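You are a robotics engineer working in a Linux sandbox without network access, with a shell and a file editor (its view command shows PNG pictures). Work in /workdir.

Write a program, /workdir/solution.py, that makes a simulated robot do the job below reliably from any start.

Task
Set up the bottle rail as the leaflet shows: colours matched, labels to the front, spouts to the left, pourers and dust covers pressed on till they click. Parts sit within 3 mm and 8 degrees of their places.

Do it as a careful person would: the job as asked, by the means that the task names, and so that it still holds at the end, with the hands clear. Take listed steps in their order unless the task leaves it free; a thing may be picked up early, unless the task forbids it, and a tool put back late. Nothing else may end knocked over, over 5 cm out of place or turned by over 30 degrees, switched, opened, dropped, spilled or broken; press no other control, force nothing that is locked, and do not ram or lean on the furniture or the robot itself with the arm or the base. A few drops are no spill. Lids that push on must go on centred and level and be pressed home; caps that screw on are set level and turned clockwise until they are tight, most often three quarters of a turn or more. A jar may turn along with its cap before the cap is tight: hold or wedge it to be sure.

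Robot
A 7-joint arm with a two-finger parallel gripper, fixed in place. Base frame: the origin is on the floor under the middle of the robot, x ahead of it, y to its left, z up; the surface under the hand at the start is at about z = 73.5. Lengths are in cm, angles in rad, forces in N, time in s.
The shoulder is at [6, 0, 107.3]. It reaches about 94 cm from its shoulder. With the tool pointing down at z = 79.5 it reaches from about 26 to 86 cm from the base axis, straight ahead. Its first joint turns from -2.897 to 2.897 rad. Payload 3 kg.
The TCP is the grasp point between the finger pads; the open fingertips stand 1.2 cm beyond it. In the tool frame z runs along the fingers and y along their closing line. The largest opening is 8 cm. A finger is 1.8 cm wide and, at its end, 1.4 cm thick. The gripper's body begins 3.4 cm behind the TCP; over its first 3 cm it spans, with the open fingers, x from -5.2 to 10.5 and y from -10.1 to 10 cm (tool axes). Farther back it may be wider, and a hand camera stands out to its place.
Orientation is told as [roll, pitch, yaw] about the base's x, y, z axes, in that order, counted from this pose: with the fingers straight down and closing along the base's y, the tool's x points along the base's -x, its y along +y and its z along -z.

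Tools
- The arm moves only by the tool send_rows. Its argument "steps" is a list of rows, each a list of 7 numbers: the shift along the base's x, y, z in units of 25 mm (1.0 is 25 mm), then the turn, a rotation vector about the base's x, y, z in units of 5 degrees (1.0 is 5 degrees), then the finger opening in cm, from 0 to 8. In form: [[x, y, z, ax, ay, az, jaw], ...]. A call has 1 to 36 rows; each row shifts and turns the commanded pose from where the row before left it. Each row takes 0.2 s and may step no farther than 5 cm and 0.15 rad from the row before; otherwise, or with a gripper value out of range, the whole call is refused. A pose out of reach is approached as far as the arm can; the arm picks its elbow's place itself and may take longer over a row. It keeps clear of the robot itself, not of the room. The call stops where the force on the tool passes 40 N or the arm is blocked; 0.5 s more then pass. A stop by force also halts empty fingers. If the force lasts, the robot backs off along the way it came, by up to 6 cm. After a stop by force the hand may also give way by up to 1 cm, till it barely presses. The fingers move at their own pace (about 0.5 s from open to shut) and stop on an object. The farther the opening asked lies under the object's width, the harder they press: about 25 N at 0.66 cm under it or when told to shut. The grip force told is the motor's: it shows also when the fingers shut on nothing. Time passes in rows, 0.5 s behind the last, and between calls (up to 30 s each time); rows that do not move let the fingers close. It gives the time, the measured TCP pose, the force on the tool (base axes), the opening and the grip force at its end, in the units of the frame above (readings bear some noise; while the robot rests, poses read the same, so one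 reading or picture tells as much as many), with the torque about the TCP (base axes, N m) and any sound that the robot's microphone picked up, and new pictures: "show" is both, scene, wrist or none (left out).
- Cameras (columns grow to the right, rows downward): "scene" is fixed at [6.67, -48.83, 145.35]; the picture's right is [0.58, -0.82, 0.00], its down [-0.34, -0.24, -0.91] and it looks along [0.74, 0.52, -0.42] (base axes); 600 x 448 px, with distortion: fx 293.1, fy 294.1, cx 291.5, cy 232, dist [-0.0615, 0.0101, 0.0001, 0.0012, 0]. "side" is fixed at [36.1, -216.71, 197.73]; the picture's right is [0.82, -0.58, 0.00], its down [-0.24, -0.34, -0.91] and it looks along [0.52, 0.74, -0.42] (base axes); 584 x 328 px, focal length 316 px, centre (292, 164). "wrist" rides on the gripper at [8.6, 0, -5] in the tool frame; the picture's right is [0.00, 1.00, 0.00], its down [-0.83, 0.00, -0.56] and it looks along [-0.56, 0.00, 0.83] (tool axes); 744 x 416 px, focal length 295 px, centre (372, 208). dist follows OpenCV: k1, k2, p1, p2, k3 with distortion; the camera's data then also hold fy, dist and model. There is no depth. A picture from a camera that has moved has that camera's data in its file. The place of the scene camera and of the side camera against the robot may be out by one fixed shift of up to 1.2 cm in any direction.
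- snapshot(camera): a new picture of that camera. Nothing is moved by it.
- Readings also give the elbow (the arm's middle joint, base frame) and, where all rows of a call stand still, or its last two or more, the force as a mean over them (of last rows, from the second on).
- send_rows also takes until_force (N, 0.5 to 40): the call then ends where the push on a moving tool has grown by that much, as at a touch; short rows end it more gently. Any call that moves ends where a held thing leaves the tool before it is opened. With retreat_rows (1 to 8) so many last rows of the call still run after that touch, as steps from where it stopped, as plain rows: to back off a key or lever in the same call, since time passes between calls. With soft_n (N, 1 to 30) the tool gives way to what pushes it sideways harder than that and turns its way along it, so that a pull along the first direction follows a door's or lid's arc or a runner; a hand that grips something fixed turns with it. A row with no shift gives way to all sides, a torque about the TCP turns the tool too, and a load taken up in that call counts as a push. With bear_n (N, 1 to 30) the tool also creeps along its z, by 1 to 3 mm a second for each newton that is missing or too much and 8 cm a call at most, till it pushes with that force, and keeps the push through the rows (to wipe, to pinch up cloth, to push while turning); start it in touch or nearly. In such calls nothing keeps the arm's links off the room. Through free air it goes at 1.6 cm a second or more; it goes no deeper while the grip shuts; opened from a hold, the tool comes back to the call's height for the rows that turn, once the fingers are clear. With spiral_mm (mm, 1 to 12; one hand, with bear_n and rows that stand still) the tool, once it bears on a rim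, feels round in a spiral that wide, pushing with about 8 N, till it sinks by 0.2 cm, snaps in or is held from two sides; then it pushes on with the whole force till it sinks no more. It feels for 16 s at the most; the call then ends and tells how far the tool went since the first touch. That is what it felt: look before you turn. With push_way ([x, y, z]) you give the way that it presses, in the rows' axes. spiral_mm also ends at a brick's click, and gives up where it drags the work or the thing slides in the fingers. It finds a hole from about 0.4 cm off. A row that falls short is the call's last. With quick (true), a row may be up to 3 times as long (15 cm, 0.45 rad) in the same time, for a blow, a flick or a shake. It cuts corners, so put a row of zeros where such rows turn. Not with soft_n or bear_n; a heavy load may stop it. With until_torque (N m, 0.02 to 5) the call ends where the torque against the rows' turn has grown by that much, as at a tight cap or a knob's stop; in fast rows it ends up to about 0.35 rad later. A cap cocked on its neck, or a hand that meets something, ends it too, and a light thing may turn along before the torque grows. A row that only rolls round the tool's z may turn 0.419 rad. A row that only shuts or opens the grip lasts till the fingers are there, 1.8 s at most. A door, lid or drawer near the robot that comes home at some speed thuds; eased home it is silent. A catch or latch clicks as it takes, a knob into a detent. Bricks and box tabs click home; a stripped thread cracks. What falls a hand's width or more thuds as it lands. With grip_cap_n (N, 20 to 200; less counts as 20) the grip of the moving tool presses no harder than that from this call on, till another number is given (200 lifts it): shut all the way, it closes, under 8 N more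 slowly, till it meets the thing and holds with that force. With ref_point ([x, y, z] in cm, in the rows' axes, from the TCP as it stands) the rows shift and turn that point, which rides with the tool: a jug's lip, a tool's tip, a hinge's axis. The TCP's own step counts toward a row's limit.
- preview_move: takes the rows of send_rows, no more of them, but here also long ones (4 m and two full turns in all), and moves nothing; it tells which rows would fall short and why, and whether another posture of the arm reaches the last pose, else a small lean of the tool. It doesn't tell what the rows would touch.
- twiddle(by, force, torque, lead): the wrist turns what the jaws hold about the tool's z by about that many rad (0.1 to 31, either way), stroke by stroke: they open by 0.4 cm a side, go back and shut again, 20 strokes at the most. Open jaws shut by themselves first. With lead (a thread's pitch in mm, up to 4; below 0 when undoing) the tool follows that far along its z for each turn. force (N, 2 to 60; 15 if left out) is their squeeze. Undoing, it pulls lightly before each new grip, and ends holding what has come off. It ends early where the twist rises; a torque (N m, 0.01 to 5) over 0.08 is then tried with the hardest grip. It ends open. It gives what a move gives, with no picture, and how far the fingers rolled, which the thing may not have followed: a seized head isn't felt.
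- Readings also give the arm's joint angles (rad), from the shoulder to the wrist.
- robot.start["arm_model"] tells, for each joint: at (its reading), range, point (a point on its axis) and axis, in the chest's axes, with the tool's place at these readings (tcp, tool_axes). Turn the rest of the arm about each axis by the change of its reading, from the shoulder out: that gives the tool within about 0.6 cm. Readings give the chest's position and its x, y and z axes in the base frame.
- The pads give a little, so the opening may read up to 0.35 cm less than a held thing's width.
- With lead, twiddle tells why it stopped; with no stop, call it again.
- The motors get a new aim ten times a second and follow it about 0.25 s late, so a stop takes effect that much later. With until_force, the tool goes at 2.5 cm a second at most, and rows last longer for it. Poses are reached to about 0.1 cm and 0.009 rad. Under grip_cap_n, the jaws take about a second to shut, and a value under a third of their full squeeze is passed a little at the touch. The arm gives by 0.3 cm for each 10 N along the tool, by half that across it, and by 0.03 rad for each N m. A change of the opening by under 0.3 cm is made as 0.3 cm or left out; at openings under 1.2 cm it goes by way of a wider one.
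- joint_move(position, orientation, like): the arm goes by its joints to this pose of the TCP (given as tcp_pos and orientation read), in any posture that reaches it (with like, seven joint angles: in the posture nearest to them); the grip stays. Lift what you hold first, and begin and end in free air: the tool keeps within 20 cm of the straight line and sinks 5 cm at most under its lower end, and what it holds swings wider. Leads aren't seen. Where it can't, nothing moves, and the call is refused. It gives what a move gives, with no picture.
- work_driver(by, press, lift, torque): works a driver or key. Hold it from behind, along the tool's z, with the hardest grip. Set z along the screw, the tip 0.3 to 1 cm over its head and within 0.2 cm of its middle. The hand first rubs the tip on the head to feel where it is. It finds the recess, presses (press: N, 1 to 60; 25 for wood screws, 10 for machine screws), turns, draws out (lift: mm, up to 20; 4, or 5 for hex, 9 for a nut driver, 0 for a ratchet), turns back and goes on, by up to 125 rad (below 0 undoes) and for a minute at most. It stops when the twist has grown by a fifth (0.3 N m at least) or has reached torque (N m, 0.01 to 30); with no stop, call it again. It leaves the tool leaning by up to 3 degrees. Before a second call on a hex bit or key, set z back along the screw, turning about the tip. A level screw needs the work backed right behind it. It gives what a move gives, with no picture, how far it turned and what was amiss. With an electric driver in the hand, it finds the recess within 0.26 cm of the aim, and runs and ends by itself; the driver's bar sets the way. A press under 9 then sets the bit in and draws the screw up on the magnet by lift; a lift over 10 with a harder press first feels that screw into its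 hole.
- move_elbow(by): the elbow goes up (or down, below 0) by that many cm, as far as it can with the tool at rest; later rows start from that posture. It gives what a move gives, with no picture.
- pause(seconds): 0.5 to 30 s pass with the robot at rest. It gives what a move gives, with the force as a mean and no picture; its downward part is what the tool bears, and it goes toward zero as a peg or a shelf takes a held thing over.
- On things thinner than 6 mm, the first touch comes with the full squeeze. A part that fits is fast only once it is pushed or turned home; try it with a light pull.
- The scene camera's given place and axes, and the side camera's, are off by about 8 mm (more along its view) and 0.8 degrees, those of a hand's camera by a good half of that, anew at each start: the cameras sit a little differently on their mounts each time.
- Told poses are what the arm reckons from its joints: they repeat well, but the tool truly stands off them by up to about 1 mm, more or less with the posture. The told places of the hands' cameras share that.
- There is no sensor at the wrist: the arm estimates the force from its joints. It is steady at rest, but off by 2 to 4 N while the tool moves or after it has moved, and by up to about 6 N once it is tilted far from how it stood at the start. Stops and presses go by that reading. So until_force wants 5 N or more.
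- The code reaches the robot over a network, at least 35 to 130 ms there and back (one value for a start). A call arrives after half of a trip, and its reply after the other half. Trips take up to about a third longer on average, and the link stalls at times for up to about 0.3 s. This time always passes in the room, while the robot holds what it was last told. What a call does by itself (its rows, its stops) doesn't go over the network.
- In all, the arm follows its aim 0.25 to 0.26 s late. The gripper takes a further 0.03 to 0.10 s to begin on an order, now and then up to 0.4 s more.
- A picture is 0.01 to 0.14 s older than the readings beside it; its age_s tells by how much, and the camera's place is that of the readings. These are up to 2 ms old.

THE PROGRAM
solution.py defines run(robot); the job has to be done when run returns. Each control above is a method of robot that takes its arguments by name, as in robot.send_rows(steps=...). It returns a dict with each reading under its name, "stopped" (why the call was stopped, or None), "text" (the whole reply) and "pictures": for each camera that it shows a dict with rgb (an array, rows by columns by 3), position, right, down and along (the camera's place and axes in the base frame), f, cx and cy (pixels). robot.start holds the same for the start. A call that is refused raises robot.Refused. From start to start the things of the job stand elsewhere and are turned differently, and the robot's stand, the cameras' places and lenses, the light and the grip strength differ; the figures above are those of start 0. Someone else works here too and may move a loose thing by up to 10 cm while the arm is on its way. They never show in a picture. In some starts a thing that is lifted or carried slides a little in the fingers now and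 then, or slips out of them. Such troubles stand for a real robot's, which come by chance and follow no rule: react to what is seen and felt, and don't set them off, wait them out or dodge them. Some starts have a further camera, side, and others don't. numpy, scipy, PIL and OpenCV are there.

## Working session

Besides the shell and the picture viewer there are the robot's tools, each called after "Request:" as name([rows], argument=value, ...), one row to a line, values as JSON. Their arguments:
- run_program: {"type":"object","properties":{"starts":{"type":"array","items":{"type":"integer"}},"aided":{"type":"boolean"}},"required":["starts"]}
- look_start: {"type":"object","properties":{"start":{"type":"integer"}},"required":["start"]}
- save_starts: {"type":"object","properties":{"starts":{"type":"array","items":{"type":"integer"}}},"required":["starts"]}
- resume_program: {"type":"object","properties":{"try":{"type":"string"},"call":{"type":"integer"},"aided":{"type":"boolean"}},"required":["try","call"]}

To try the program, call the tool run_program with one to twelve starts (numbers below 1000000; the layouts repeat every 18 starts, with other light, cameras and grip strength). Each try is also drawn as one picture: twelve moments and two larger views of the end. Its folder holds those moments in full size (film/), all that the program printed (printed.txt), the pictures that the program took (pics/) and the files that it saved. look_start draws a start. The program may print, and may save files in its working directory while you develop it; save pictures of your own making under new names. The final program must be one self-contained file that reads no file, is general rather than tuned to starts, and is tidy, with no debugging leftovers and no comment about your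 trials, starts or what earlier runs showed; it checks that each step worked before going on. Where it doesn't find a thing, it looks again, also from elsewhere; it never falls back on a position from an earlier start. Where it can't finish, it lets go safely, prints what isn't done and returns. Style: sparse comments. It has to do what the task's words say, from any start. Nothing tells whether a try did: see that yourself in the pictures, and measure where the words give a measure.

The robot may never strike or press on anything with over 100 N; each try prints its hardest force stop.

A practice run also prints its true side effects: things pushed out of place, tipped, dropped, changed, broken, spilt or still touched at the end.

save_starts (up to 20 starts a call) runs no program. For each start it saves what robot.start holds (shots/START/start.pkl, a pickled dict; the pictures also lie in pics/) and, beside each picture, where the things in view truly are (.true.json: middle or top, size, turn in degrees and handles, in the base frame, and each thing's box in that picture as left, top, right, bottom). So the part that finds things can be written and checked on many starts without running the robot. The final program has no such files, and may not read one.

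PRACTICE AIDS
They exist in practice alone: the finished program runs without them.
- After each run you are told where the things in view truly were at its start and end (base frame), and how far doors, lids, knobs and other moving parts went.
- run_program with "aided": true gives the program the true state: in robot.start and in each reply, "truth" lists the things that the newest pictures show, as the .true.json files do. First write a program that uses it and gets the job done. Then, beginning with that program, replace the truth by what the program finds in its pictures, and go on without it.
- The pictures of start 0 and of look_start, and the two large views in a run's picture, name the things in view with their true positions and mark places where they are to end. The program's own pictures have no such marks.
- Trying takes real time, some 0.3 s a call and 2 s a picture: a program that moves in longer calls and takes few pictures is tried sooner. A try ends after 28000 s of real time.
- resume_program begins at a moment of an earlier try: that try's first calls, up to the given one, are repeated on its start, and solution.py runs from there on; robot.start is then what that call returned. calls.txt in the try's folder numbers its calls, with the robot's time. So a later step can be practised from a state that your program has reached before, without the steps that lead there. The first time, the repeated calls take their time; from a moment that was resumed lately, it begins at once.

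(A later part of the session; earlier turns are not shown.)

```bash
cd /workdir; cat src/c_fit.py src/d_find.py
```

```text
# ---------------------------------------------------------------- shapes and their fit to pictures

PITCH = 7.0
LABEL = dict(r=2.7, low=4.85, high=10.0, half=74.5)
SPOUT = np.array([(-0.24, 0, 1.3, 0.4), (-0.24, 0, 2.71, 0.4), (0.74, 0, 4.9, 0.28)])  # foot, knee, tip; radius last
TAG = dict(front=3.35, low=1.07, high=4.12, half=2.9)


class Shape:
    """Surfaces of revolution, each from (r, z) to (r, z), with the tone it shows (or None)."""

    def __init__(self):
        self.faces, self.box = [], np.zeros((0, 3))

    def turned(self, tone, *profile):
        for (r0, z0), (r1, z1) in zip(profile, profile[1:]):
            self.faces.append((tone, r0, z0, r1, z1, np.zeros(3), None))
            r = max(r0, r1)
            self.box = np.r_[self.box, corners((-r, r), (-r, r), (z0, z1))]
        return self

    def patch(self, tone, r, low, high, half, axis=(0, 0, 0)):
        """Part of a cylinder that faces +x and shows from outside only."""
        self.faces.append((tone, r, low, r, high, np.array(axis, float), math.cos(math.radians(half))))
        a = math.radians(half)
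        self.box = np.r_[self.box, corners((r * math.cos(a), r), (-r * math.sin(a), r * math.sin(a)), (low, high)) + axis]
        return self

    def cast(self, origin, rays):
        """Distance along each ray to the first face, and that face's number (-1 for none)."""
        depth, face = np.full(len(rays), np.inf), np.full(len(rays), -1)
        dx, dy, dz = rays.T
        for i, (_, r0, z0, r1, z1, axis, cos) in enumerate(self.faces):
            ox, oy, oz = origin - axis
            if z0 == z1:
                t = (z0 - oz) / (dz + 1e-12)
                hits = [(t, abs(np.hypot(ox + t * dx, oy + t * dy) - (r0 + r1) / 2) <= abs(r1 - r0) / 2)]
            else:
                slope = (r1 - r0) / (z1 - z0)
                r, dr = r0 + slope * (oz - z0), slope * dz
                a, b = dx * dx + dy * dy - dr * dr + 1e-12, ox * dx + oy * dy - r * dr
                square = b * b - a * (ox * ox + oy * oy - r * r)
                root, hits = np.sqrt(abs(square)), []
                for t in ((-b - root) / a, (-b + root) / a)[:1 if cos else 2]:
                    ok = (square > 0) & (abs(oz + t * dz - (z0 + z1) / 2) <= abs(z1 - z0) / 2)
                    hits.append((t, ok & (ox + t * dx >= r0 * cos) if cos else ok))
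            for t, ok in hits:
                ok = ok & (t > 0) & (t < depth)
                depth[ok], face[ok] = t[ok], i
        return depth, face


def rail_shape(order):
    """Origin under the rail's middle; its tags face +x and count as patches of very wide cylinders."""
    shape, r = Shape(), 400.0
    for i, colour in enumerate(order):
        shape.patch(colour, r, TAG['low'], TAG['high'], math.degrees(TAG['half'] / r),
                    (TAG['front'] - r, (i - 1.5) * PITCH, 0))
    return shape


def bottle_shape(colour):
    """Origin under the bottle; the label faces +x."""
    return Shape().patch(colour, **LABEL)


def ring_shape(colour):
    return Shape().turned(colour, (1.5, -0.6), (2.08, -0.6), (2.08, 0.6), (1.5, 0.6), (1.5, -0.6))


def pourer_shape(colour, cork=None):
    """Origin in the collar's middle; the spout rises along +z and bends toward +x."""
    return (Shape().turned(cork, (0, -2.03), (0.82, -2.03), (0.82, -0.52))
            .turned(colour, (0.82, -0.52), (1.57, -0.52), (1.57, 0.48), (1.15, 0.48))
            .turned(None, (1.15, 0.48), (1.15, 0.8), (0.9, 1.1), (0.38, 1.1), (0.36, 2.6)))


def cover_shape(wall=None, top='grey', rim='dark'):
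    """Origin in the middle of the open end."""
    return (Shape().turned(rim, (1.35, 0), (1.52, 0), (1.52, 0.56), (1.4, 0.56))
            .turned(wall, (1.4, 0.56), (1.4, 4.85), (1.22, 5.1)).turned(top, (1.22, 5.1), (0, 5.1)))


def outline(shape, T, view):
    """Per tone: points on the edges that the shape should show, their pixels and outward normals."""
    box = view.px(place(T, shape.box))
    low, high = np.maximum(box.min(0) - 4, 0), np.minimum(box.max(0) + 4, view.size - 1)
    if (high - low).min() < 8:
        return
    step = max(1.2, math.sqrt((high - low).prod()) / 50)
    grid = np.stack(np.meshgrid(*(np.arange(a, b, step) for a, b in zip(low, high))), -1)
    origin = (view.o - T[:3, 3]) @ T[:3, :3]
    tones = [face[0] for face in shape.faces] + [None]

    def cast(uv):
        return shape.cast(origin, view.rays(uv) @ T[:3, :3])

    faces = cast(grid.reshape(-1, 2))[1].reshape(grid.shape[:2])
    for tone in sorted(set(tones) - {None}):
        own = np.array([t == tone for t in tones])
        mask = own[faces]
        ends = [(grid[a][mask[a] & ~mask[b]], grid[b][mask[a] & ~mask[b]])
                for s, t in ((np.s_[1:], np.s_[:-1]), (np.s_[:, 1:], np.s_[:, :-1])) for a, b in ((s, t), (t, s))]
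        inner, outer = (np.concatenate(e) for e in zip(*ends))
        if not len(inner):
            continue
        for _ in range(3):
            middle = (inner + outer) / 2
            within = own[cast(middle)[1]][:, None]
            inner, outer = np.where(within, middle, inner), np.where(within, outer, middle)
        uv = (inner + outer) / 2
        depth = cast(np.r_[inner, outer])[0].reshape(2, -1).min(0)
        soft = cv2.GaussianBlur(mask.astype(np.float32), (0, 0), 1.2)
        slope = np.dstack(np.gradient(soft)[::-1])
        normal = -cv2.remap(slope, ((uv - low) / step).astype(np.float32)[:, None], None, cv2.INTER_LINEAR)[:, 0]
        ok = (norm(normal) > 0.03) & (view.sample('open', uv) > 0.99)
        if ok.any():
            yield tone, (view.o + view.rays(uv) * depth[:, None])[ok], uv[ok], unit(normal[ok])


def find_edges(view, tone, uv, normal, reach):
    """How far along each normal the tone ends, in pixels, and how clearly."""
    s = np.arange(-reach - 2, reach + 2.1, 0.5)
    line = uv[:, None] + s[:, None] * normal[:, None]
    total = np.cumsum(view.sample(tone, line), 1)
    drop = (2 * total[:, 4:-4] - total[:, :-8] - total[:, 8:]) / 4
    s = s[4:-4] + 0.25
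    best = (drop * (1 - 0.4 * (s / (reach + 1)) ** 2)).argmax(1)
    shift, clear = s[best], drop[np.arange(len(uv)), best]
    if reach <= 3:
        s = np.arange(-2.5, 2.6, 0.5)
        colours = view.sample('image', uv[:, None] + (shift[:, None] + s)[..., None] * normal[:, None])
        span = colours[:, :1] - colours[:, -1:]
        steps = np.maximum(-(np.diff(colours, axis=1) * span).sum(2), 0) ** 2 + 1e-6
        shift = shift + (steps * (s[1:] - 0.25)).sum(1) / steps.sum(1)
    return shift, clear


def fit(shape, T, views, freedom, reaches=(6, 4, 3, 2), frame=None):
    """Moves the shape onto its edges in the views. freedom: spread of shift and turn, in the frame if given.
    Gives the pose, and how many edge points were expected and how many were met."""
    spread = np.r_[freedom[:3], np.radians(freedom[3:])]
    moved, counts = np.zeros(6), (0, 0)
    for reach in reaches:
        axes, pivot = (np.eye(3), T[:3, 3]) if frame is None else (frame[:3, :3], frame[:3, 3])
        rows = []
        for view in views:
            for tone, points, uv, normal in outline(shape, T, view):
                shift, clear = find_edges(view, tone, uv, normal, reach)
                q = (points - view.o) @ view.A
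                g = np.c_[normal, -(normal * q[:, :2]).sum(1) / q[:, 2]] * view.f / q[:, 2:] @ view.A.T
                rows.append(np.c_[g @ axes, np.cross(points - pivot, g) @ axes, shift, clear])
        if not rows:
            return T, (0, 0)
        rows = np.concatenate(rows)
        J, shift, trust = rows[:, :6] * spread, rows[:, 6], ramp(rows[:, 7], 0.1, 0.5)
        x = np.zeros(6)
        for scale in np.geomspace(reach, reach / 4, 5):
            w = 0.1 * trust / (1 + ((shift - J @ x) / scale) ** 2) ** 2
            x = np.linalg.solve(J.T * w @ J + np.eye(6), J.T * w @ shift - moved)
        moved += x
        turn = Rot.from_rotvec(axes @ (x * spread)[3:]).as_matrix()
        T = pose(pivot + axes @ (x * spread)[:3] - turn @ pivot, turn) @ T
        counts = len(rows), ((abs(shift - J @ x) < max(1.2, reach / 4)) & (trust > 0.4)).sum()
    return T, counts


def merit(counts):
    return counts[1] / (counts[0] + 25)


# ---------------------------------------------------------------- finding things

SLIDE, SLIDE_TURN = (1, 1, 0, 0, 0, 0), (1, 1, 0, 0, 0, 25)
WIDE = (12, 8, 5, 3, 2)
# How each part can rest: the tilt of its axis, and the height of its origin.
RESTS = {'bottle': {0: 0.0}, 'ring': {0: 0.6, 90: 2.08}, 'pourer': {0: 2.3, 66: 1.64, 90: 1.6, 114: 1.64},
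         'cover': {0: 0.0, 90: 1.52}}


class Thing:
    def __init__(self, kind, colour, T, score=0.5, support=0.0):
        self.kind, self.colour, self.T = kind, colour, T
        self.score, self.support, self.sure = score, support, True

    @property
    def p(self):
        return self.T[:3, 3]

    @property
    def tilt(self):
        return math.degrees(math.atan2(norm(self.T[:2, 2]), self.T[2, 2]))

    @property
    def upright(self):
        return self.tilt < 45

    @property
    def direction(self):
        """Where its front faces or, if it lies, where its top points."""
        return heading(self.T[:3, 0 if self.upright else 2])

    @property
    def shape(self):
        if self.kind == 'pourer':
            return pourer_shape(self.colour, None if self.upright else 'dark')
        if self.kind == 'cover':
            return cover_shape() if self.upright else cover_shape('grey', None)
        return {'bottle': bottle_shape, 'ring': ring_shape}[self.kind](self.colour)

    @property
    def middle(self):
        return place(self.T, self.shape.box.mean(0))

    def refit(self, views, reaches=(6, 4, 3, 2), freedom=None):
        freedom = freedom or (SLIDE_TURN if self.kind == 'bottle' or not self.upright else SLIDE)
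        T, counts = fit(self.shape, self.T, views, freedom, reaches)
        return Thing(self.kind, self.colour, T, merit(counts), counts[1] - 0.3 * counts[0])


def resting(kind, colour, ground, tilt=0, direction=0):
    return Thing(kind, colour, pose(ground + RESTS[kind][tilt] * Z, spin(Z, direction) @ spin(Y, tilt)))


def fallen(kind, colour, ground, directions=range(0, 360, 45)):
    return [resting(kind, colour, ground, tilt, a) for tilt in RESTS[kind] if tilt for a in directions]


def blobs(view, tone, z, least=0.8, most=45):
    """Middles of the patches of that tone, taken to lie at height z; sizes in cm2."""
    mask = cv2.morphologyEx(((view.map(tone) > 0.5) * view.map('open')).astype(np.uint8), cv2.MORPH_CLOSE, np.ones((5, 5)))
    _, _, stats, middles = cv2.connectedComponentsWithStats(mask)
    points = view.on_plane(middles[1:], z)
    depth = (points - view.o) @ view.A[:, 2]
    area = stats[1:, cv2.CC_STAT_AREA] * (depth / view.f) ** 2
    return points[(area > least) & (area < most) & (stats[1:, cv2.CC_STAT_AREA] > 25) & (norm(points - view.o) < 48)]


def seeds(views, tone, z, within, gap=1.5, **sizes):
    groups = []
    for point in (p for view in views for p in blobs(view, tone, z, **sizes) if within(p)):
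        near = [g for g in groups if norm(np.mean(g, 0) - point) < gap]
        if near:
            near[0].append(point)
        else:
            groups.append([point])
    return [np.mean(g, 0) for g in groups]


def nearest(views, point, count):
    seeing = [v for v in views if v.sees(point + corners((-1, 1), (-1, 1), (0,))).mean() > 0.7]
    return sorted(seeing, key=lambda v: norm(v.o - point))[:count]


def settle(guesses, views, count=4, keep=3):
    """Fits a few guesses at one thing roughly, the best of them finely, and gives the winner."""
    views = nearest(views, np.mean([g.middle for g in guesses], 0), count)
    rough = sorted((g.refit(views, WIDE[:2]) for g in guesses), key=lambda g: -g.support)
    return max((g.refit(views, WIDE[1:]) for g in rough[:keep]), key=lambda g: g.support)


def find_rail(views, floor):
    """The rail's pose, the order of its tags, and the score."""
    best = None, None, 0.0
    for view in views:
        for tags in itertools.product(*(blobs(view, c, floor + 2.6, least=2.5) for c in COLOURS)):
            order = np.argsort([-p[1] for p in tags])
            tags = np.array(tags)[order]
            along = (tags[3] - tags[0]) / 3
            if abs(norm(along) - PITCH) < 1.0 and norm(np.diff(tags, axis=0) - along).max() < 1.2:
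                R = spin(Z, heading(along) - 90)
                names = [COLOURS[i] for i in order]
                T = pose([*(tags.mean(0) - TAG['front'] * R[:, 0])[:2], floor], R)
                T, counts = fit(rail_shape(names), T, [view], (1, 1, 1, 0, 0, 5), WIDE)
                if merit(counts) > best[2]:
                    best = T, names, merit(counts)
    return best


def distinct(things, area):
    """The things that were seen well, best first, without those that overlap a better one."""
    kept = []
    for thing in sorted(things, key=lambda t: -t.score):
        if thing.score > 0.36 and area.holds(thing.p) and all(norm(thing.middle - t.middle) > 2.6 for t in kept):
            kept.append(thing)
    return kept


def find_bottles(views, colour, area):
    found = []
    for p in seeds(views, colour, area.level + 7.4, area.holds, gap=2.5, least=2):
        guesses = [resting('bottle', colour, area.under(p - 2.3 * spin(Z, a)[:, 0]), 0, a) for a in range(0, 360, 45)]
        found.append(settle(guesses, views, 5))
    return sorted((t for t in found if t.score > 0.36 and area.holds(t.p)), key=lambda t: -t.support)


def find_rings_and_pourers(views, colour, area):
    found = []
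    for p in seeds(views, colour, area.level + 1.4, area.holds):
        here = [settle([resting(kind, colour, area.under(p))], views) for kind in ('ring', 'pourer')]
        for kind, enough in (('pourer', 0.7), ('ring', 0.45)):
            if max(t.score for t in here) < enough:
                here.append(settle(fallen(kind, colour, area.under(p)), views))
        found += here
    return distinct(found, area)


def find_covers(views, area):
    found = [settle([resting('cover', None, area.under(p))], views)
             for p in seeds(views, 'grey', area.level + 4.6, area.holds, gap=1.0, least=2.5)]
    for p in seeds(views, 'grey', area.level + 2.0, area.holds, least=4):
        if all(norm(t.p - p) > 3 for t in found if t.score > 0.5):
            found.append(settle([resting('cover', None, area.under(p) - 2.8 * spin(Z, a)[:, 0], 90, a)
                                 for a in range(0, 360, 45)], views))
    return distinct(found, area)


def spout_match(view, p, angles):
    """How well the outline of an upright pourer's spout shows in the view, for each way that it might bend."""
    turns = Rot.from_rotvec(np.outer(angles, Z), degrees=True).as_matrix()
    points = p + np.einsum('aij,nj->ani', turns, SPOUT[:, :3])
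    uv, r = view.px(points), (SPOUT[:, 3] * view.f / ((points - view.o) @ view.A[:, 2]))[..., None]
    edges, normals, lengths = [], [], []
    for i, count in enumerate((5, 14)):
        t, step = np.linspace(0.1, 0.95, count)[:, None], uv[:, i + 1, None] - uv[:, i, None]
        along = unit(step)
        across = along[..., ::-1] * [1, -1]
        for side in (across, -across):
            edges.append(uv[:, i, None] + t * step + side * (r[:, i, None] * (1 - t) + r[:, i + 1, None] * t))
            normals.append(side + 0 * t)
            lengths.append(norm(step) / count + 0 * t[:, 0])
    tube, sight = points[:, 2] - points[:, 1], points[:, 2] - view.o
    flat = abs((unit(tube) * unit(sight)).sum(1))[:, None, None]
    a = np.radians([-50, -25, 0, 25, 50])[:, None]
    edges.append(uv[:, 2:] + r[:, 2:] * (flat * np.cos(a) * along + np.sin(a) * across))
    normals.append(unit(np.cos(a) * along + flat * np.sin(a) * across))
    lengths.append(0.6 * r[:, 2] + 0 * a[:, 0])
    edges, normals, lengths = (np.concatenate(parts, 1) for parts in (edges, normals, lengths))
    best = -np.inf
    for shift in itertools.product(np.arange(-1.5, 1.6, 0.5), (-1.5, 0, 1.5)):
        light = [view.sample('log', edges + shift + normals * d) for d in (-1.0, 1.0, 2.0, 4.0)]
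        edge, beyond = (np.tanh(norm(light[i] - light[i + 1]) / 0.25) for i in (0, 2))
        match = ((edge - 0.7 * beyond - 0.15) * lengths * view.sample('open', edges)).sum(1) / 100
        best = np.maximum(best, match - 0.015 * norm(shift) ** 2)
    return best


def spout_direction(views, p):
    """Which way the spout of an upright pourer bends, and by how much that beats other ways."""
    angles = np.arange(0, 360, 2.0)
    score = sum(spout_match(view, p, angles) for view in views)
    off = wrap(angles - angles[score.argmax()])
    weight = np.maximum(score - 0.9 * score.max(), 0) * (abs(off) < 20) + 1e-9
    return angles[score.argmax()] + weight @ off / weight.sum(), score.max() - score[abs(off) > 25].max()
```

```bash
cd /workdir; cat src/e_arm.py src/f_plan.py
```

```text
# ---------------------------------------------------------------- the arm

class Trouble(Exception):
    """A step went wrong; a fresh look and another go may cure it."""


def raised(T, by):
    return pose(T[:3, 3] + by * Z, T[:3, :3])


def lean_and_yaw(T):
    """Splits a hand orientation; the yaw is counted so that it never passes the last joint's stop."""
    axis = np.cross(-Z, T[:3, 2])
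    lean = unit(axis) * math.degrees(math.atan2(norm(axis), -T[2, 2]))
    yaw = heading((spin(lean, -1) @ T[:3, :3] @ DOWN)[:, 0])
    return lean, wrap(yaw, heading(T[:3, 3] - SHOULDER) + 45)


def line(a, b, step=4.0):
    """Poses from a (left out) to b, one for each row."""
    (lean_a, yaw_a), (lean_b, yaw_b) = lean_and_yaw(a), lean_and_yaw(b)
    shift, lean, yaw = b[:3, 3] - a[:3, 3], lean_b - lean_a, yaw_b - yaw_a
    n = math.ceil(max(1, norm(shift) / step, math.hypot(norm(lean), yaw) / 7))
    return [pose(a[:3, 3] + shift * t, spin(lean_a + lean * t, 1) @ tool(yaw_a + yaw * t))
            for t in np.arange(1, n + 1) / n]


def joints_of(T):
    """Flange, wrist and raised elbow for this hand pose, seen from the shoulder."""
    flange = T[:3, 3] - FLANGE * T[:3, 2] - SHOULDER
    wrist = flange - WRIST_OFFSET * unit(flange - (flange @ T[:3, 2]) * T[:3, 2])
    span, way = min(norm(wrist), STRETCH), unit(wrist)
    along = (UPPER_ARM ** 2 + span ** 2 - FOREARM ** 2) / (2 * span)
    return flange, wrist, along * way + math.sqrt(max(UPPER_ARM ** 2 - along ** 2, 0)) * unit(Z - way[2] * way)


def in_reach(T, spare=0.1):
    """Rough test of the arm's stretch and of the stops of its wrist joints."""
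    _, wrist, elbow = joints_of(T)
    out, forearm = unit(wrist * [1, 1, 0]), wrist - elbow
    bend = math.degrees(math.atan2(forearm[2], forearm @ out) - math.atan2(T[2, 2], T[:3, 2] @ out))
    return (22 < norm(wrist) < STRETCH - spare and bend > -14
            and -110 < lean_and_yaw(T)[1] - heading(T[:3, 3] - SHOULDER) < 198)


def drawn_in(T):
    """The pose, brought nearer to the robot if it would stretch the arm."""
    excess = norm(joints_of(T)[1]) - (STRETCH - 1.5)
    return pose(T[:3, 3] - 1.15 * max(excess, 0) * unit((T[:3, 3] - SHOULDER) * [1, 1, 0]), T[:3, :3])


class Arm:
    def __init__(self, robot):
        self.robot, self.jaw, self.clicked = robot, 8.0, False
        self.load = None  # the thing in the fingers, in the hand's frame
        self.mount, self.gains = np.zeros(6), USUAL_GAINS
        self.read(robot.start)

    def read(self, reply):
        self.T = pose(reply['tcp_pos'], Rot.from_euler('xyz', reply['orientation']).as_matrix() @ DOWN)
        self.opening, self.force = reply['opening'], np.array(reply['wrist_force'])
        self.clicked |= any(word in str(reply.get('heard')) for word in ('snap', 'click'))

    @property
    def empty(self):
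        return self.opening < 0.2

    def rows(self, poses):
        return [[*map(float, (b[:3, 3] - a[:3, 3]) / 2.5),
                 *map(float, Rot.from_matrix(b[:3, :3] @ a[:3, :3].T).as_rotvec(degrees=True) / 5), float(self.jaw)]
                for a, b in zip([self.T] + poses, poses)]

    def follow(self, poses, **options):
        """Sends the poses as rows; False if the arm was stopped on the way."""
        rows = self.rows(poses)
        for i in range(0, len(rows), 36):
            try:
                reply = self.robot.send_rows(steps=rows[i:i + 36], **options)
            except self.robot.Refused as refusal:
                raise Trouble(f'a move was refused: {refusal}')
            self.read(reply)
            if self.load and self.empty:
                raise Trouble('it slipped out of the fingers')
            if reply['stopped'] or any(key.startswith('out of reach') for key in reply):
                return False
        return True

    def go(self, poses):
        if not self.follow(poses):
            raise Trouble('the arm was stopped on its way')

    def move(self, T):
        self.go(line(self.T, T) + [T])

    def exactly(self, T):
        for _ in range(3):
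            self.move(T)
            if np.less(distance(self.T, T), (0.04, 0.25)).all():
                break

    def feel(self, T, force=6.0, step=0.3):
        """Goes toward T; True if it touched something first."""
        return not self.follow(line(self.T, T, step), until_force=force)

    def grip(self, opening):
        self.jaw = min(max(opening, 0.0), 8.0)
        self.follow([self.T])

    def hand_for(self, goal):
        return goal @ np.linalg.inv(self.load.T)

    def look(self):
        picture = self.robot.snapshot(camera='wrist')['pictures']['wrist']
        return View(picture, self.T, self.opening).adjust(self.mount, self.gains)

    def can_reach(self, *stops):
        poses = [T for a, b in zip((self.T,) + stops, stops) for T in line(a, b, 40)[3::4] + [b]]
        try:
            return 'every row is in reach' in self.robot.preview_move(steps=self.rows(poses))
        except self.robot.Refused:
            return False


# ---------------------------------------------------------------- room for the arm

# The work place in the rail's frame. A column is: middle x and y, half sizes x and y, radius round that, top.
BOARD = dict(middle=(-10.3, 0.0), half=(16.5, 43.0), thickness=0.9)
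RAIL_TUB_BIN = np.array([(0, 0, 3.4, 14.1, 0, 4.7), (-11.2, 57.5, 15, 12, 0, 8.8), (-4.3, -53, 8.3, 8.3, 0, 8)])
RAIL_FOOT_AND_CLOTH = np.array([(0, 0, 5, 14, 0, 0.4), (-11.2, 59, 13, 10, 0, 16)])
HOLDERS = np.array([(x, y, 0, 0, 1.62, 1.8) for x, y in ((-20.8, 13), (-19.3, 20.5), (-19.3, 28), (-19.3, 35.5))])
LEAFLET = dict(foot=8.4, slope=0.6, top=26.0)
# Cylinders along each part's axis: from, to, radius.
BULK = {'bottle': ((0, 12.3, 2.7), (12.3, 16.5, 1.35)), 'ring': ((-0.6, 0.6, 2.1),),
        'pourer': ((-2.1, -0.5, 0.9), (-0.5, 0.6, 1.6), (0.6, 2.6, 0.5), (2.6, 5.1, 1.05)), 'cover': ((0, 5.1, 1.55),)}


def over_board(points, margin=0.0):
    return (abs(points[..., :2] - BOARD['middle']) < np.add(BOARD['half'], margin)).all(-1)


class Area:
    """Where loose things may lie: on the board, and up to a margin beside it on the table."""

    def __init__(self, site, margin):
        self.into, self.level, self.margin = np.linalg.inv(site), site[2, 3], margin

    def holds(self, point):
        p = place(self.into, point)
        taken = (abs(p[:2] - RAIL_TUB_BIN[:, :2]) < RAIL_TUB_BIN[:, 2:4] + 0.4).all(1).any()
        return over_board(p, self.margin) and p[0] < LEAFLET['foot'] and not taken

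    def under(self, point):
        return np.r_[point[:2], self.level - (0 if over_board(place(self.into, point)) else BOARD['thickness'])]


def balls(radius, xs, ys, zs):
    points = corners(xs, ys, zs)
    return np.c_[points, np.full(len(points), radius)]


HAND_BODY = np.concatenate([
    balls(1.0, (-0.95, 0.95), np.linspace(-8.4, 8.4, 17), (-4.4,)),
    balls(2.1, (0,), np.linspace(-8.1, 8.1, 11), (-6.3, -8.3)), balls(3.1, (0,), (-4, 0, 4), (-8.5,)),
    balls(1.0, (-4.3,), (-1.3, 0, 1.3), (-5.4, -7.1)),
    balls(1.0, (9.2,), (-1.3, 0, 1.3), (-5.7, -6.6)), balls(1.3, (7.3,), (-1, 1), (-7.1,)), balls(1.6, (4.5,), (0,), (-9,)),
    balls(4.6, (0,), (0,), (-14,)), balls(3.2, (0,), (-6,), (-14,)), balls(6.0, (0,), (0,), (-19, -25))])
# Balls of the forearm: how far toward the elbow and to the left of the wrist, and radius.
FOREARM_BODY = np.array([(0, 0, 5.4), (0, 4, 5.4), (0, 8, 5.2), (7, 7.5, 4.2), (14, 6, 4.2), (20, 0, 6), (28, 0, 6)])


def thing_balls(kind, T):
    along = [(z, r) for low, high, r in BULK[kind] for inset in [min(0.6 * r, (high - low) / 2)]
             for z in np.linspace(low + inset, high - inset, math.ceil((high - low) / r))]
    return np.array([(*place(T, (0, 0, z)), r) for z, r in along])


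def robot_balls(hand, opening, load=None):
    """The hand, its load and the forearm, the last for the ways in which the elbow may swing."""
    w = opening / 2
    finger = np.concatenate([balls(0.15, (-0.75, 0, 0.75), (w + 0.15, w + 0.72, w + 1.3), (1.05, 0)),
                             *(balls(1.0, (0,), (w + 0.9 + 0.5 * k,), (-0.7 - 0.85 * k,)) for k in range(4))])
    own = np.r_[finger, finger * [1, -1, 1, 1], HAND_BODY]
    parts = [np.c_[place(hand, own[:, :3]), own[:, 3]]] + ([thing_balls(load.kind, hand @ load.T)] if load else [])
    flange, wrist, elbow = joints_of(hand)
    forearm = wrist - flange + FOREARM_BODY[:, :2] @ [unit(elbow - wrist), unit(np.cross(hand[:3, 2], wrist - flange))]
    swing = 1.1 * norm(np.cross(elbow, unit(wrist)))
    parts += [np.c_[SHOULDER + flange + forearm @ spin(hand[:3, 2], a), FOREARM_BODY[:, 2]] for a in (-swing, 0, swing)]
    return np.concatenate(parts)


class Room:
    """The furniture and the given things as obstacles."""

    def __init__(self, site, things):
        self.into = np.linalg.inv(site)
        columns = []
        for thing in things:
            T = self.into @ thing.T
            level = norm(T[:2, 2])
            for low, high, r in BULK[thing.kind]:
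                for z in np.linspace(high, low, math.ceil((high - low) * level / 0.9 + 0.01)):
                    x, y, top = place(T, (0, 0, z))
                    columns.append((x, y, 0, 0, r, top + r * level))
        self.columns = np.r_[RAIL_TUB_BIN, RAIL_FOOT_AND_CLOTH, HOLDERS, np.reshape(columns, (-1, 6))]

    def gap(self, body, floor=0.0):
        """Least distance of the balls to anything, where they are or anywhere straight above."""
        P, r, c = place(self.into, body[:, :3]), body[:, 3], self.columns
        side = abs(P[:, None, :2] - c[:, :2]) - c[:, 2:4]
        side = norm(np.maximum(side, 0)) + np.minimum(side.max(2), 0) - c[:, 4]
        over = P[:, 2:] - c[:, 5]
        to_columns = np.hypot(np.maximum(side, 0), np.maximum(over, 0)) + np.minimum(np.maximum(side, over), 0)
        to_leaflet = np.maximum(0.85 * (LEAFLET['foot'] + LEAFLET['slope'] * P[:, 2] - P[:, 0]), P[:, 2] - LEAFLET['top'])
        to_floor = P[:, 2] - floor + BOARD['thickness'] * ~over_board(P, r[:, None])
        to_floor += 1.0 * (r < 0.2)  # the pads are set close to it on purpose
        return (np.minimum(np.minimum(to_columns.min(1), to_leaflet), to_floor) - r).min()

    def risk(self, hand, opening):
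        gap = self.gap(robot_balls(hand, opening)) if in_reach(hand) else -1
        return 4 * max(0.0, 1.3 - gap) ** 2 if gap > 0.15 else math.inf


# ---------------------------------------------------------------- ways to take a thing

Grasp = collections.namedtuple('Grasp', 'cost hand opening width')
ROUND = range(0, 360, 10)


def strain(hand):
    """Cost of a hand that leans or is turned far from its easy posture."""
    lean, yaw = lean_and_yaw(hand)
    return norm(lean) / 30 + (max(0.0, abs(yaw - heading(hand[:3, 3] - SHOULDER) - 30) - 60) / 100) ** 2


def pad_depth(pitch):
    return 1.2 * math.cos(math.radians(pitch)) + 0.9 * abs(math.sin(math.radians(pitch)))


def seating_grasps(thing):
    """Holds with which the thing can be put on its seat."""
    if not thing.upright:  # the hand leans toward its top, and so the other way once it stands
        along, width = {'ring': (0.0, 4.2), 'pourer': (0.0, 3.2), 'cover': (3.5, 3.0)}[thing.kind]
        for lean, slack in itertools.product((45, 48), (1.6, 0.9)):
            R = tool(thing.direction, lean - thing.tilt)
            yield Grasp(1.6 - slack, pose(place(thing.T, (0, 0, along)) - 0.35 * R[:, 2], R), width + slack, width)
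    elif thing.kind == 'ring':
        for yaw, pitch, slack in itertools.product(range(0, 360, 6), (0, 10, -10, 20, -20, 26, 31, -30, -38, -45), (1.4, 0.8)):
            R = tool(yaw, pitch)
            for back in (0.1,) if abs(pitch) < 30 else (0.6, 1.2):
                middle = thing.p - back * np.r_[R[:2, 2], 0] + (pad_depth(pitch) - 0.42) * Z
                yield Grasp(1.4 - slack + back, pose(middle, R), 4.2 + slack, 4.2)
    elif thing.kind == 'pourer':
        for flip, off in itertools.product((0, 180), (0, 10, -10, 20, -20, 35, -35)):
            yield Grasp(abs(off) / 15, pose(place(thing.T, (-0.15, 0, 2.85)), tool(thing.direction + flip + off)), 2.6, 0.72)
    elif thing.kind == 'bottle':
        for off in ROUND:
            yield Grasp(abs(wrap(off)) / 200, pose(thing.p + 14.6 * Z, tool(thing.direction + 180 + off)), 5.5, 2.6)
    else:
        for yaw, slack in itertools.product(ROUND, (1.8, 1.0)):
            yield Grasp(1.8 - slack, pose(thing.p + 3.6 * Z, tool(yaw)), 3.0 + slack, 3.0)


def shifting_grasps(thing):
    """Holds for a thing that is only to be put down in a better place."""
    if thing.upright:
        yield from seating_grasps(thing)
        return
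    holds = {'ring': ((0, 4.2, 0),), 'pourer': ((0, 3.2, 0), (-1.55, 1.7, 0.6), (2.2, 0.72, 0.8)),
             'cover': ((2.8, 3.0, 0), (4.0, 3.0, 0.3), (1.6, 3.0, 0.3))}[thing.kind]
    for flip, pitch in itertools.product((0, 180), (0, 12, -12, 24, -24, -36)):
        for (along, width, cost), off, slack in itertools.product(holds, (0, 15, -15), (1.6, 0.9)):
            R = tool(thing.direction + flip + off, pitch)
            middle = place(thing.T, (0, 0, along)) - 0.35 * R[:, 2]
            middle[2] = max(middle[2], thing.p[2] - 1.3 + pad_depth(pitch))
            yield Grasp(cost + abs(off) / 20 + 1.6 - slack, pose(middle, R), width + slack + abs(off) / 30, width)
        if thing.kind == 'pourer':  # by the two faces of the collar
            for off in (0, 10, -10):
                R = spin(thing.T[:3, 1], thing.tilt - 90) @ tool(thing.direction + 90 + flip + off, pitch)
                yield Grasp(2 + abs(off) / 15, pose(thing.p - 2.3 * R[:, 2], R), 2.2 + abs(off) / 30, 1.04)
```

```bash
cd /workdir; cat src/g_job.py
```

```text
# ---------------------------------------------------------------- the job

KINDS = ('bottle', 'ring', 'pourer', 'cover')
BOARD_TOP, POCKET_FLOOR = 74.4, 0.5
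# Height of each part's origin over the bottle's foot, and how far above that it first meets its seat.
SEAT = {'bottle': 0.0, 'ring': 13.4, 'pourer': 17.07, 'cover': 17.6}
ENTRY = {'bottle': 4.2, 'ring': 3.7, 'pourer': 1.6, 'cover': 4.6}
# Places to look from, in the rail's frame: x, y, z, yaw, pitch.
LEFT = ((-14, -2, 31, 0, 0), (-12, 9, 26, 0, -22), (-6, 15, 28, -45, 10), (-16, 27, 25, 0, 0), (-10, 21, 25, 0, 30),
        (-10, 21, 26, 45, 10), (-12, 27, 26, 90, 0), (-6, 17, 28, 135, 0), (-10, 23, 28, 180, -10))
FRONT = ((-6, 3, 28, 90, -20), (-20, -27, 22, 90, -10), (-20, -22, 22, 0, -10), (-14, -3, 22, 0, -15))
RIGHT = ((-7, -9, 27, -80, 15), (-18, -28, 25, 0, 15), (-7, -47, 27, 90, 15), (1, -29, 27, 165, -5))
TABLE = tuple((-28, y, 26, yaw, -10) for y in (-40, -15, 10, 35) for yaw in (0, 130))
SWEEP = {'bottle': RIGHT, 'ring': LEFT, 'pourer': LEFT, 'cover': FRONT}


class Job:
    def __init__(self, robot):
        self.arm = Arm(robot)
        self.site, self.order = None, COLOURS
        self.loose, self.seated = [], {}
        self.firm = collections.Counter()  # 2 for a part that has clicked, 1 for each full push without a click
        self.twist = {}  # of each pourer against its bottle
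        self.mishap, self.bad_holds = None, []

    # ---- moving

    def room(self, *without):
        return Room(self.site, [t for t in self.loose + list(self.seated.values()) if t not in without])

    def travel(self, *stops, floor=6.0):
        """Up, across by the stops as low as is clear, and down to the last of them."""
        arm, room, goal = self.arm, self.room(), stops[-1]
        step = 3.0 if arm.load else 4.0
        way = [arm.T] + [T for a, b in zip((arm.T,) + stops, stops) for T in line(a, b, step)]
        if norm(goal[:2, 3] - arm.T[:2, 3]) < 4:
            floor = 0.0
        for height in np.arange(max(arm.T[2, 3], goal[2, 3]), 135):
            across = [drawn_in(raised(T, height - T[2, 3])) for T in way]
            if all(room.gap(robot_balls(T, max(arm.opening, arm.jaw), arm.load), floor) > 1.5 for T in across):
                break
        arm.go(line(arm.T, across[0], step) + across + across[-1:] + line(across[-1], goal, step) + [goal])

    def look_from(self, T):
        room = self.room()
        while room.gap(robot_balls(drawn_in(T), 8)) < 2:
            T = raised(T, 1)
        self.arm.jaw = 8.0
        self.travel(drawn_in(T))
        return self.arm.look()

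    def look_at(self, point, ways):
        """Pictures with the point in their middle, each from as near a yaw, pitch and distance as the arm can get."""
        room, views = self.room(), []
        for yaw, pitch, far in ways:
            for turn, farther, tip in itertools.product((0, 25, -25, 50, -50), (0, 4, 9), (0, -12, 15, -25, -40)):
                R = tool(yaw + turn, pitch + tip)
                T = pose(point - R @ (CAMERA + (far + farther) * CAMERA_WAY), R)
                if in_reach(T, 1.5) and room.gap(robot_balls(T, 8)) >= 2:
                    views.append(self.look_from(T))
                    break
        return views

    def sweep(self, places):
        return [self.look_from(self.site @ pose(p[:3], tool(*p[3:]))) for p in places]

    # ---- finding

    def survey(self):
        """Finds the rail, sets the camera's mount and colours right, and finds the parts."""
        arm = self.arm
        for x, y in ((60, 19), (62, 5), (62, 33), (52, 19), (68, -10)):
            arm.move(pose((x, y, 100), tool(0, 25)))
            first = arm.look()
            rail, order, score = find_rail([first], BOARD_TOP)
            if score > 0.5:
                break
        else:
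            raise Trouble('the rail is not in sight')
        self.site, self.order = pose([*rail[:2, 3], BOARD_TOP], rail[:3, :3] @ spin(Z, 180)), order
        views = {places: self.sweep(places) for places in (LEFT, FRONT, RIGHT)}
        every = [first, *itertools.chain(*views.values())]
        arm.mount = calibrate(every)
        board = place(self.site, corners(np.arange(-25, -6, 2), np.arange(-8, 10, 2), (0,)))
        colour = np.median(np.log(np.concatenate([v.sample('image', v.px(board))[v.sees(board)] for v in every]) + 1), 0)
        arm.gains = np.exp(BOARD_TINT - colour + colour[1]).astype(np.float32)
        for view in every:
            view.adjust(arm.mount, arm.gains)
        facing = [v for v in every if (v.o - rail[:3, 3]) @ rail[:3, 0] > 10]
        rail, _ = fit(rail_shape(self.order), rail, facing, (1, 1, 0.5, 0, 0, 5), WIDE)
        self.site = rail @ pose(0, spin(Z, 180))
        for kind in ('bottle', 'ring', 'cover'):
            self.search(views[SWEEP[kind]], [kind], 2)

    def search(self, views, kinds=KINDS, margin=20):
        """Adds what the views show to the loose things; a good sight of a part replaces the older one."""
        area, found = Area(self.site, margin), []
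        for colour in self.order:
            if 'bottle' in kinds and ('bottle', colour) not in self.seated:
                found += find_bottles(views, colour, area)
            if 'ring' in kinds and ('pourer', colour) not in self.seated:
                found += find_rings_and_pourers(views, colour, area)
        if 'cover' in kinds:
            found += find_covers(views, area)
        for new in found:
            rivals = [t for t in self.loose if (t.kind, t.colour) == (new.kind, new.colour)
                      and (new.colour or norm(t.middle - new.middle) < 2.6)]
            if (new.kind, new.colour) not in self.seated and all(t not in found and new.score >= min(0.45, t.score) for t in rivals):
                self.loose = [t for t in self.loose if t not in rivals] + [new]

    def seat(self, kind, colour):
        T = self.site @ pose((0, (1.5 - self.order.index(colour)) * PITCH, POCKET_FLOOR), spin(Z, 180))
        if kind != 'bottle':
            T = pose([*self.seated['bottle', colour].p[:2], T[2, 3]], self.seated['bottle', colour].T[:3, :3] @ spin(Z, -90))
        return raised(T, SEAT[kind])

    def over_rail(self, thing):
        x, y, _ = place(np.linalg.inv(self.site), thing.p)
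        return abs(x) < 2.5 and abs(y) < 13

    def at_seat(self, thing, colour):
        return norm(thing.p[:2] - self.seat(thing.kind, colour)[:2, 3]) < 2.5

    def measure(self, thing, views, reaches=WIDE):
        free = self.over_rail(thing) and thing.kind != 'pourer'
        thing = thing.refit(views, reaches, (1, 1, 0.5, 0, 0, 25 * (thing.kind == 'bottle')) if free else None)
        if thing.kind == 'pourer' and thing.upright and len(views) > 1:
            direction, margin = spout_direction(views, thing.p)
            thing.T, thing.sure = pose(thing.p, spin(Z, direction)), margin > 0.3
        return thing

    def inspect(self, thing):
        """Looks closely at a thing, from more sides if in doubt; gives it as it is now, and the views."""
        out, guesses = heading(thing.p - SHOULDER), [thing]
        if thing.kind == 'bottle':
            looks = [[(thing.direction + 180 + side, 15, 24) for side in sides] for sides in ((45, -45), (0, 20))]
            guesses += [Thing('bottle', thing.colour, thing.T @ pose(0, spin(Z, a))) for a in (20, -20, 45, -45)]
        elif not self.over_rail(thing):
            looks = [[(out + side, 0, 17) for side in sides] for sides in ((0, 90), (140, -50))]
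            if not thing.upright and thing.kind == 'pourer':
                ground = Area(self.site, 0).under(thing.p)
                guesses += fallen('pourer', thing.colour, ground, (thing.direction, thing.direction + 180))
        elif thing.kind == 'pourer':
            looks = [[(yaw, 0, 17) for yaw in yaws] for yaws in ((125, 160, 195), (140, 180, 60))]
        else:
            looks = [[(yaw, 10 if thing.kind == 'ring' else 25, 20) for yaw in yaws] for yaws in ((0,), (30, -30))]
        views = []
        for ways in looks:
            views += self.look_at(thing.middle, ways)
            fresh = max((self.measure(guess, views) for guess in guesses), key=lambda t: t.score)
            if fresh.score > 0.34 and fresh.sure:
                break
        return fresh, views

    def locate(self, kind, colour):
        """The part, freshly measured. If it isn't where it was, it is sought near there and then everywhere."""
        seat, spot = self.seat(kind, colour), None
        for places in ((), SWEEP[kind], LEFT + FRONT + RIGHT + TABLE, None):
            known = [t for t in self.loose if t.kind == kind and t.colour in (colour, None)
                     and (self.at_seat(t, colour) or not self.over_rail(t))]
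            if known:
                thing = min(known, key=lambda t: norm(t.p - seat[:3, 3]) + 50 * (not t.upright))
                fresh, views = self.inspect(thing)
                self.loose.remove(thing)
                if fresh.score > (0.33 if not self.over_rail(thing) else 0.15 if self.firm[kind, colour] else 0.26):
                    self.loose.append(fresh)
                    return fresh, views
                spot = thing.p
            if places:
                self.search(self.sweep(places))
            elif places == () and spot is not None:
                self.look_round(spot)
        raise Trouble('it is not in sight')

    def look_round(self, spot):
        out = heading(spot - SHOULDER)
        self.search(self.look_at(Area(self.site, 0).under(spot), [(out + side, 0, 27) for side in (-60, 10, 80, 150)]))

    # ---- planning

    def stack(self, colour):
        return [self.seated[kind, colour] for kind in KINDS if (kind, colour) in self.seated]

    def best_drop(self, room, held, opening, goals):
        """Cost and pose of the best of the goals for a thing held like that."""
        hands = [(cost, T, T @ np.linalg.inv(held)) for cost, T in goals]
        return min(((cost + strain(hand) + room.risk(hand, opening), T) for cost, T, hand in hands),
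                   key=lambda g: g[0], default=(math.inf, np.eye(4)))

    def plan(self, thing, grasps, goals, ignored=()):
        """The best grasp that suits both the place of the thing and one of the goals, and that goal."""
        there = self.room(thing, *ignored)
        here = there if self.over_rail(thing) else self.room(thing)
        rated = [(g.cost + strain(g.hand) + here.risk(g.hand, g.opening)
                  + 3 * sum(np.less(distance(g.hand, bad), (2, 25)).all() for bad in self.bad_holds), g) for g in grasps]
        plans = []
        for cost, grasp in sorted(rated, key=lambda g: g[0])[:16]:
            if cost < math.inf:
                held = np.linalg.inv(grasp.hand) @ thing.T
                more, goal = self.best_drop(there, held, grasp.opening, goals)
                plans.append((cost + more, grasp, goal, goal @ np.linalg.inv(held)))
        for cost, grasp, goal, hand in sorted(plans, key=lambda p: p[0]):
            above = drawn_in(raised(grasp.hand, 12))
            if cost < math.inf and self.arm.can_reach(above, grasp.hand, above, drawn_in(raised(hand, 6)), hand):
                return grasp, goal
        return None

    def seat_goals(self, thing, colour):
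        seat = self.seat(thing.kind, colour)
        aimed = thing.kind == 'bottle' or thing.kind == 'pourer' and thing.upright
        return [(3 + abs(wrap(a)) / 20 if a and aimed else 0, seat @ pose(0, spin(Z, a))) for a in ROUND]

    def resting_goals(self, thing):
        """Free places on the board from which the thing can be taken again with ease."""
        room, goals = self.room(thing), []
        for x, y, direction in itertools.product((-18, -15, -12, -9), range(-36, 40, 4), range(0, 360, 30)):
            goal = resting(thing.kind, thing.colour, place(self.site, (x, y, 0)), 0 if thing.upright else 90, direction)
            if room.gap(thing_balls(goal.kind, goal.T), -9) > 3:
                hand = next(seating_grasps(goal)).hand
                goals.append((norm(goal.p - thing.p) / 15 + strain(hand) + room.risk(hand, 7), goal.T))
        return sorted(goals, key=lambda g: g[0])[:60]

    # ---- handling

    def pick(self, thing, views, grasp):
        """Takes the thing and notes how it sits in the hand."""
        arm, fresh = self.arm, thing
        view = self.look_from(raised(grasp.hand, 6))
        if views:
            if self.measure(thing, [view], (3, 2)).score < min(0.2, thing.score / 2.5):
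                raise Trouble('it has been moved')
            fresh = self.measure(thing, views + [view], (3, 2))
        hand = fresh.T @ np.linalg.inv(thing.T) @ grasp.hand
        self.bad_holds.append(hand)
        arm.jaw, arm.clicked = grasp.opening, False
        arm.move(raised(hand, 5))
        arm.exactly(raised(hand, 4))
        if arm.feel(raised(hand, 0.3), 7, 0.5):
            raise Trouble('the fingers met something')
        arm.exactly(hand)
        arm.grip(0)
        if not -0.45 < arm.opening - grasp.width < 0.4:
            raise Trouble('the grip missed')
        self.bad_holds.pop()
        self.loose = [t for t in self.loose if t is not thing]
        arm.load = Thing(thing.kind, thing.colour, np.linalg.inv(arm.T) @ fresh.T)

    def check_load(self):
        """Looks how the load sits in the fingers now; it may have slid or swung."""
        load, hand, view = self.arm.load, self.arm.T, self.arm.look()
        shape = {'pourer': pourer_shape(load.colour, 'dark and near'), 'cover': cover_shape(None, None)}.get(load.kind, load.shape)
        fits = [(fit(shape, hand @ pose(0, spin(Y, swing)) @ load.T, [view], (0.3, 0.08, 0.3, 3, 3, 3), (24, 16) + WIDE, hand), swing)
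                for swing in (0, 12, -12, 24, -24)]
        (T, counts), _ = max(fits, key=lambda f: merit(f[0][1]) - 0.15 * (f[1] != 0))
        if merit(counts) > 0.3:
            load.T = np.linalg.inv(hand) @ T
        return merit(counts)

    def insert(self, goal, colour):
        """Lowers the load onto its seat; where it meets a rim, it tries a little to the side."""
        arm, kind, room = self.arm, self.arm.load.kind, self.room(*self.stack(colour))
        offsets = [r * spin(Z, a + 600 * r)[:, 0] for r in (0.15, 0.3) for a in range(0, 360, 72)]
        for count, offset in enumerate([0, 0] + offsets):
            if count < 2:
                self.check_load()
            hand = arm.hand_for(goal)
            hand[:3, 3] += offset
            if room.gap(robot_balls(hand, arm.opening)) < 0 or not in_reach(hand):
                raise Trouble('it sits askew in the fingers')
            if kind == 'cover':  # the spout's tip leans to the left
                aside = pose(hand[:3, 3] + 0.3 * self.site[:3, 1], hand[:3, :3])
                arm.exactly(raised(aside, ENTRY[kind] + 0.8))
                if not arm.feel(raised(aside, 2.0), 5):
                    arm.feel(raised(hand, 1.0), 5)
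                    arm.feel(raised(hand, -0.8), 5)
            else:
                arm.exactly(raised(hand, ENTRY[kind] + 0.7))
                arm.feel(raised(hand, 0.45 if kind == 'pourer' else -0.8), 5)
            if arm.T[2, 3] - hand[2, 3] < 0.65:
                return
            arm.move(raised(arm.T, hand[2, 3] + ENTRY[kind] + 1.2 - arm.T[2, 3]))
        raise Trouble('it does not go in')

    def press(self, colour):
        """Pushes down till a click is heard; a little inward too, as the arm gives way outward."""
        arm, touch = self.arm, self.arm.T
        way = -Z - 0.1 * unit((touch[:3, 3] - SHOULDER) * [1, 1, 0])
        for _ in range(14):
            if arm.clicked or arm.force[2] > 32:
                break
            arm.feel(pose(arm.T[:3, 3] + way * (0.35 if arm.force[2] < 22 else 0.2), arm.T[:3, :3]), 20, 0.2)
        self.firm[arm.load.kind, colour] += int(arm.force[2] > 32)
        while arm.force[2] > 6 and arm.T[2, 3] < touch[2, 3] + 0.5:
            arm.follow([raised(arm.T, 0.25)])

    def release(self, opening, colour=None):
        """Lets go, notes where the part was left and whether it has clicked, and lifts the hand off."""
        arm, load = self.arm, self.arm.load
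        left = Thing(load.kind, load.colour, arm.T @ load.T)
        if colour and self.at_seat(left, colour):
            left.T = pose(self.seat(load.kind, colour)[:3, 3], spin(Z, left.direction))
        else:
            tilt = min(RESTS[load.kind], key=lambda tilt: abs(tilt - left.tilt))
            left = resting(load.kind, load.colour, Area(self.site, 0).under(left.p), tilt, left.direction)
        if (load.kind, colour) not in self.seated:
            self.loose.append(left)
        arm.load = None
        arm.grip(opening)
        if colour and arm.clicked:
            self.firm[load.kind, colour] += 2
        arm.move(drawn_in(raised(arm.T, 7)))

    def bring(self, thing, goal, colour):
        """Carries the load to the front of its seat, over it, and in."""
        over = raised(self.arm.hand_for(goal), ENTRY[thing.kind] + 1.5)
        self.travel(pose(over[:3, 3] - 8 * self.site[:3, 0], over[:3, :3]), over)
        self.insert(goal, colour)
        if thing.kind == 'cover' and thing.upright:
            self.press(colour)

    def adjust(self, goal, down=-0.8):
        """Lifts the load a little off its seat, and sets it down again at the goal."""
        arm = self.arm
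        arm.move(raised(arm.T, 0.3))
        arm.exactly(raised(arm.hand_for(goal), 0.3))
        arm.feel(raised(arm.hand_for(goal), down), 5)

    def put_down(self, goal):
        self.travel(raised(self.arm.hand_for(goal), 2), floor=0.5)
        self.arm.feel(raised(self.arm.hand_for(goal), -0.2), 5)

    # ---- the steps

    def in_place(self, thing, colour, go):
        seat = self.seat(thing.kind, colour)
        off = thing.p - seat[:3, 3]
        if thing.kind == 'bottle':
            return abs(off[2]) < 0.45 and self.centred(thing, seat, go)
        return thing.upright and norm(off[:2]) < 0.6 and abs(off[2]) < 0.45 and (thing.kind == 'ring' or self.firm[thing.kind, colour] > 1)

    def centred(self, bottle, goal, go):
        """The first goes aim at better than the task asks."""
        shift, turn = norm(bottle.p[:2] - goal[:2, 3]), distance(bottle.T, goal)[1]
        return shift < 0.19 and turn < 3.5 if go < 3 else shift < 0.28 and turn < 6

    def advance(self, kind, colour, go):
        """One go at a part; True once it is seen in its place."""
        thing, views = self.locate(kind, colour)
        if self.in_place(thing, colour, go):
            self.loose.remove(thing)
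            self.seated[kind, colour] = thing
            return True
        direct = self.plan(thing, seating_grasps(thing), self.seat_goals(thing, colour), self.stack(colour))
        plan = direct or not self.over_rail(thing) and self.plan(thing, shifting_grasps(thing), self.resting_goals(thing))
        if not plan:
            raise Trouble('there is no room to take it')
        grasp, goal = plan
        self.pick(thing, views, grasp)
        if not direct:
            self.put_down(goal)
        elif not self.over_rail(thing):
            self.bring(thing, goal, colour)
        elif kind == 'pourer' and abs(wrap(thing.direction - heading(self.seat(kind, colour)[:3, 0]))) > 25:
            self.adjust(goal, 0.25)  # it can't be turned once it has clicked, so its aim is checked first
        else:
            self.adjust(goal)
            if kind in ('pourer', 'cover'):
                self.press(colour)
        self.release(grasp.opening, colour)
        return False

    def true_up(self, kind, colour, go):
        """Measures a fitted bottle anew; True if it stands right, else moves it back by the part on top."""
        stack = self.stack(colour)
        bottle, _ = self.inspect(stack[0])
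        if bottle.score < 0.3:
            raise Trouble('the bottle is not in sight')
        twist = self.twist.setdefault(colour, wrap(stack[2].direction + 90 - bottle.direction))
        for part in stack:
            part.T = bottle.T @ pose(SEAT[part.kind] * Z, spin(Z, 0 if part.kind == 'bottle' else twist - 90))
        goal = self.seat(kind, colour) @ pose(0, spin(Z, -np.clip(twist / 2, -5, 5)))
        if self.centred(bottle, goal, go):
            return True
        plan = self.plan(stack[-1], seating_grasps(stack[-1]), [(0, goal @ np.linalg.inv(bottle.T) @ stack[-1].T)], stack)
        if not plan:
            raise Trouble('there is no room to take it')
        self.pick(stack[-1], [], plan[0])
        self.adjust(plan[1])
        self.release(plan[0].opening, colour)
        return False

    def free_hand(self, colour):
        """Lets go of whatever is held, on its seat or on a free place, and lifts the hand clear."""
        arm = self.arm
        if arm.load:
            thing = Thing(arm.load.kind, arm.load.colour, arm.T @ arm.load.T)
            seat = self.seat(thing.kind, colour)
            if arm.empty:
                arm.load = None
                if self.at_seat(thing, colour) and (thing.kind, colour) not in self.seated:
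                    self.loose.append(Thing(thing.kind, thing.colour, seat))
            elif self.at_seat(thing, colour) and thing.p[2] < seat[2, 3] + 0.65:
                self.release(arm.opening + 1.5, colour)
            else:
                cost, goal = self.best_drop(self.room(), arm.load.T, arm.opening + 1.5, self.resting_goals(thing))
                if cost < math.inf:
                    self.put_down(goal)
                else:
                    self.travel(pose(place(self.site, (-14, 0, 20)), arm.T[:3, :3]))
                    arm.feel(raised(arm.T, -20), 5, 0.5)
                self.release(arm.opening + 1.5)
        if arm.jaw == 0:
            arm.grip(arm.opening + 1.5)
        arm.follow([drawn_in(T) for T in line(arm.T, raised(arm.T, max(0.0, 104 - arm.T[2, 3])), 3)])

    def persist(self, step, kind, colour):
        """Repeats a step till it is done; after a mishap it frees the hand and looks round first."""
        complaints = collections.Counter()
        for go in range(12):
            try:
                if self.mishap is not None:
                    self.free_hand(self.mishap[1])
                    spot, self.mishap = self.mishap[0], None
                    self.look_round(spot)
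                if step(kind, colour, go):
                    return True
            except Trouble as trouble:
                print(f'{colour} {kind}: {trouble}')
                self.mishap = self.arm.T[:3, 3], self.mishap[1] if self.mishap else colour
                complaints[str(trouble)] += 1
                if complaints['it is not in sight'] + complaints['there is no room to take it'] > 1:
                    break
        return False

    def rank(self, kind, colour):
        """Standing parts go before lying ones, and near ones before those that they hide."""
        known = [t for t in self.loose if (t.kind, t.colour) == (kind, colour)]
        return (not known[0].upright, known[0].p[0]) if known else (True, math.inf)

    def assemble(self):
        """Goes through the leaflet's steps; gives what is not done."""
        for level, kind in enumerate(KINDS):
            for _ in range(2):
                due = [colour for colour in self.order if len(self.stack(colour)) == level]
                for colour in sorted(due, key=lambda c: self.rank(kind, c)):
                    if self.persist(self.advance, kind, colour) and kind == 'pourer':
                        self.persist(self.true_up, 'bottle', colour)
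        undone = [f'{kind} for the {colour} place' for kind in KINDS for colour in self.order if (kind, colour) not in self.seated]
        for colour in self.order:
            if ('pourer', colour) in self.seated and not self.persist(self.true_up, 'bottle', colour):
                undone.append(f'centring the {colour} bottle')
        return undone + [f'aiming the {colour} spout' for colour, twist in self.twist.items() if abs(twist) > 13]

    def withdraw(self, T):
        self.free_hand(self.mishap[1] if self.mishap else None)
        if self.site is not None:
            self.look_from(T)


def run(robot):
    job = Job(robot)
    rest, undone = job.arm.T, ['the whole job']
    try:
        job.survey()
        undone = job.assemble()
    except Trouble as trouble:
        print(trouble)
    for _ in range(3):
        try:
            job.withdraw(rest)
            break
        except Trouble as trouble:
            print(trouble)
    print('Not done: ' + ', '.join(undone) if undone else 'The rail is set up.')
```

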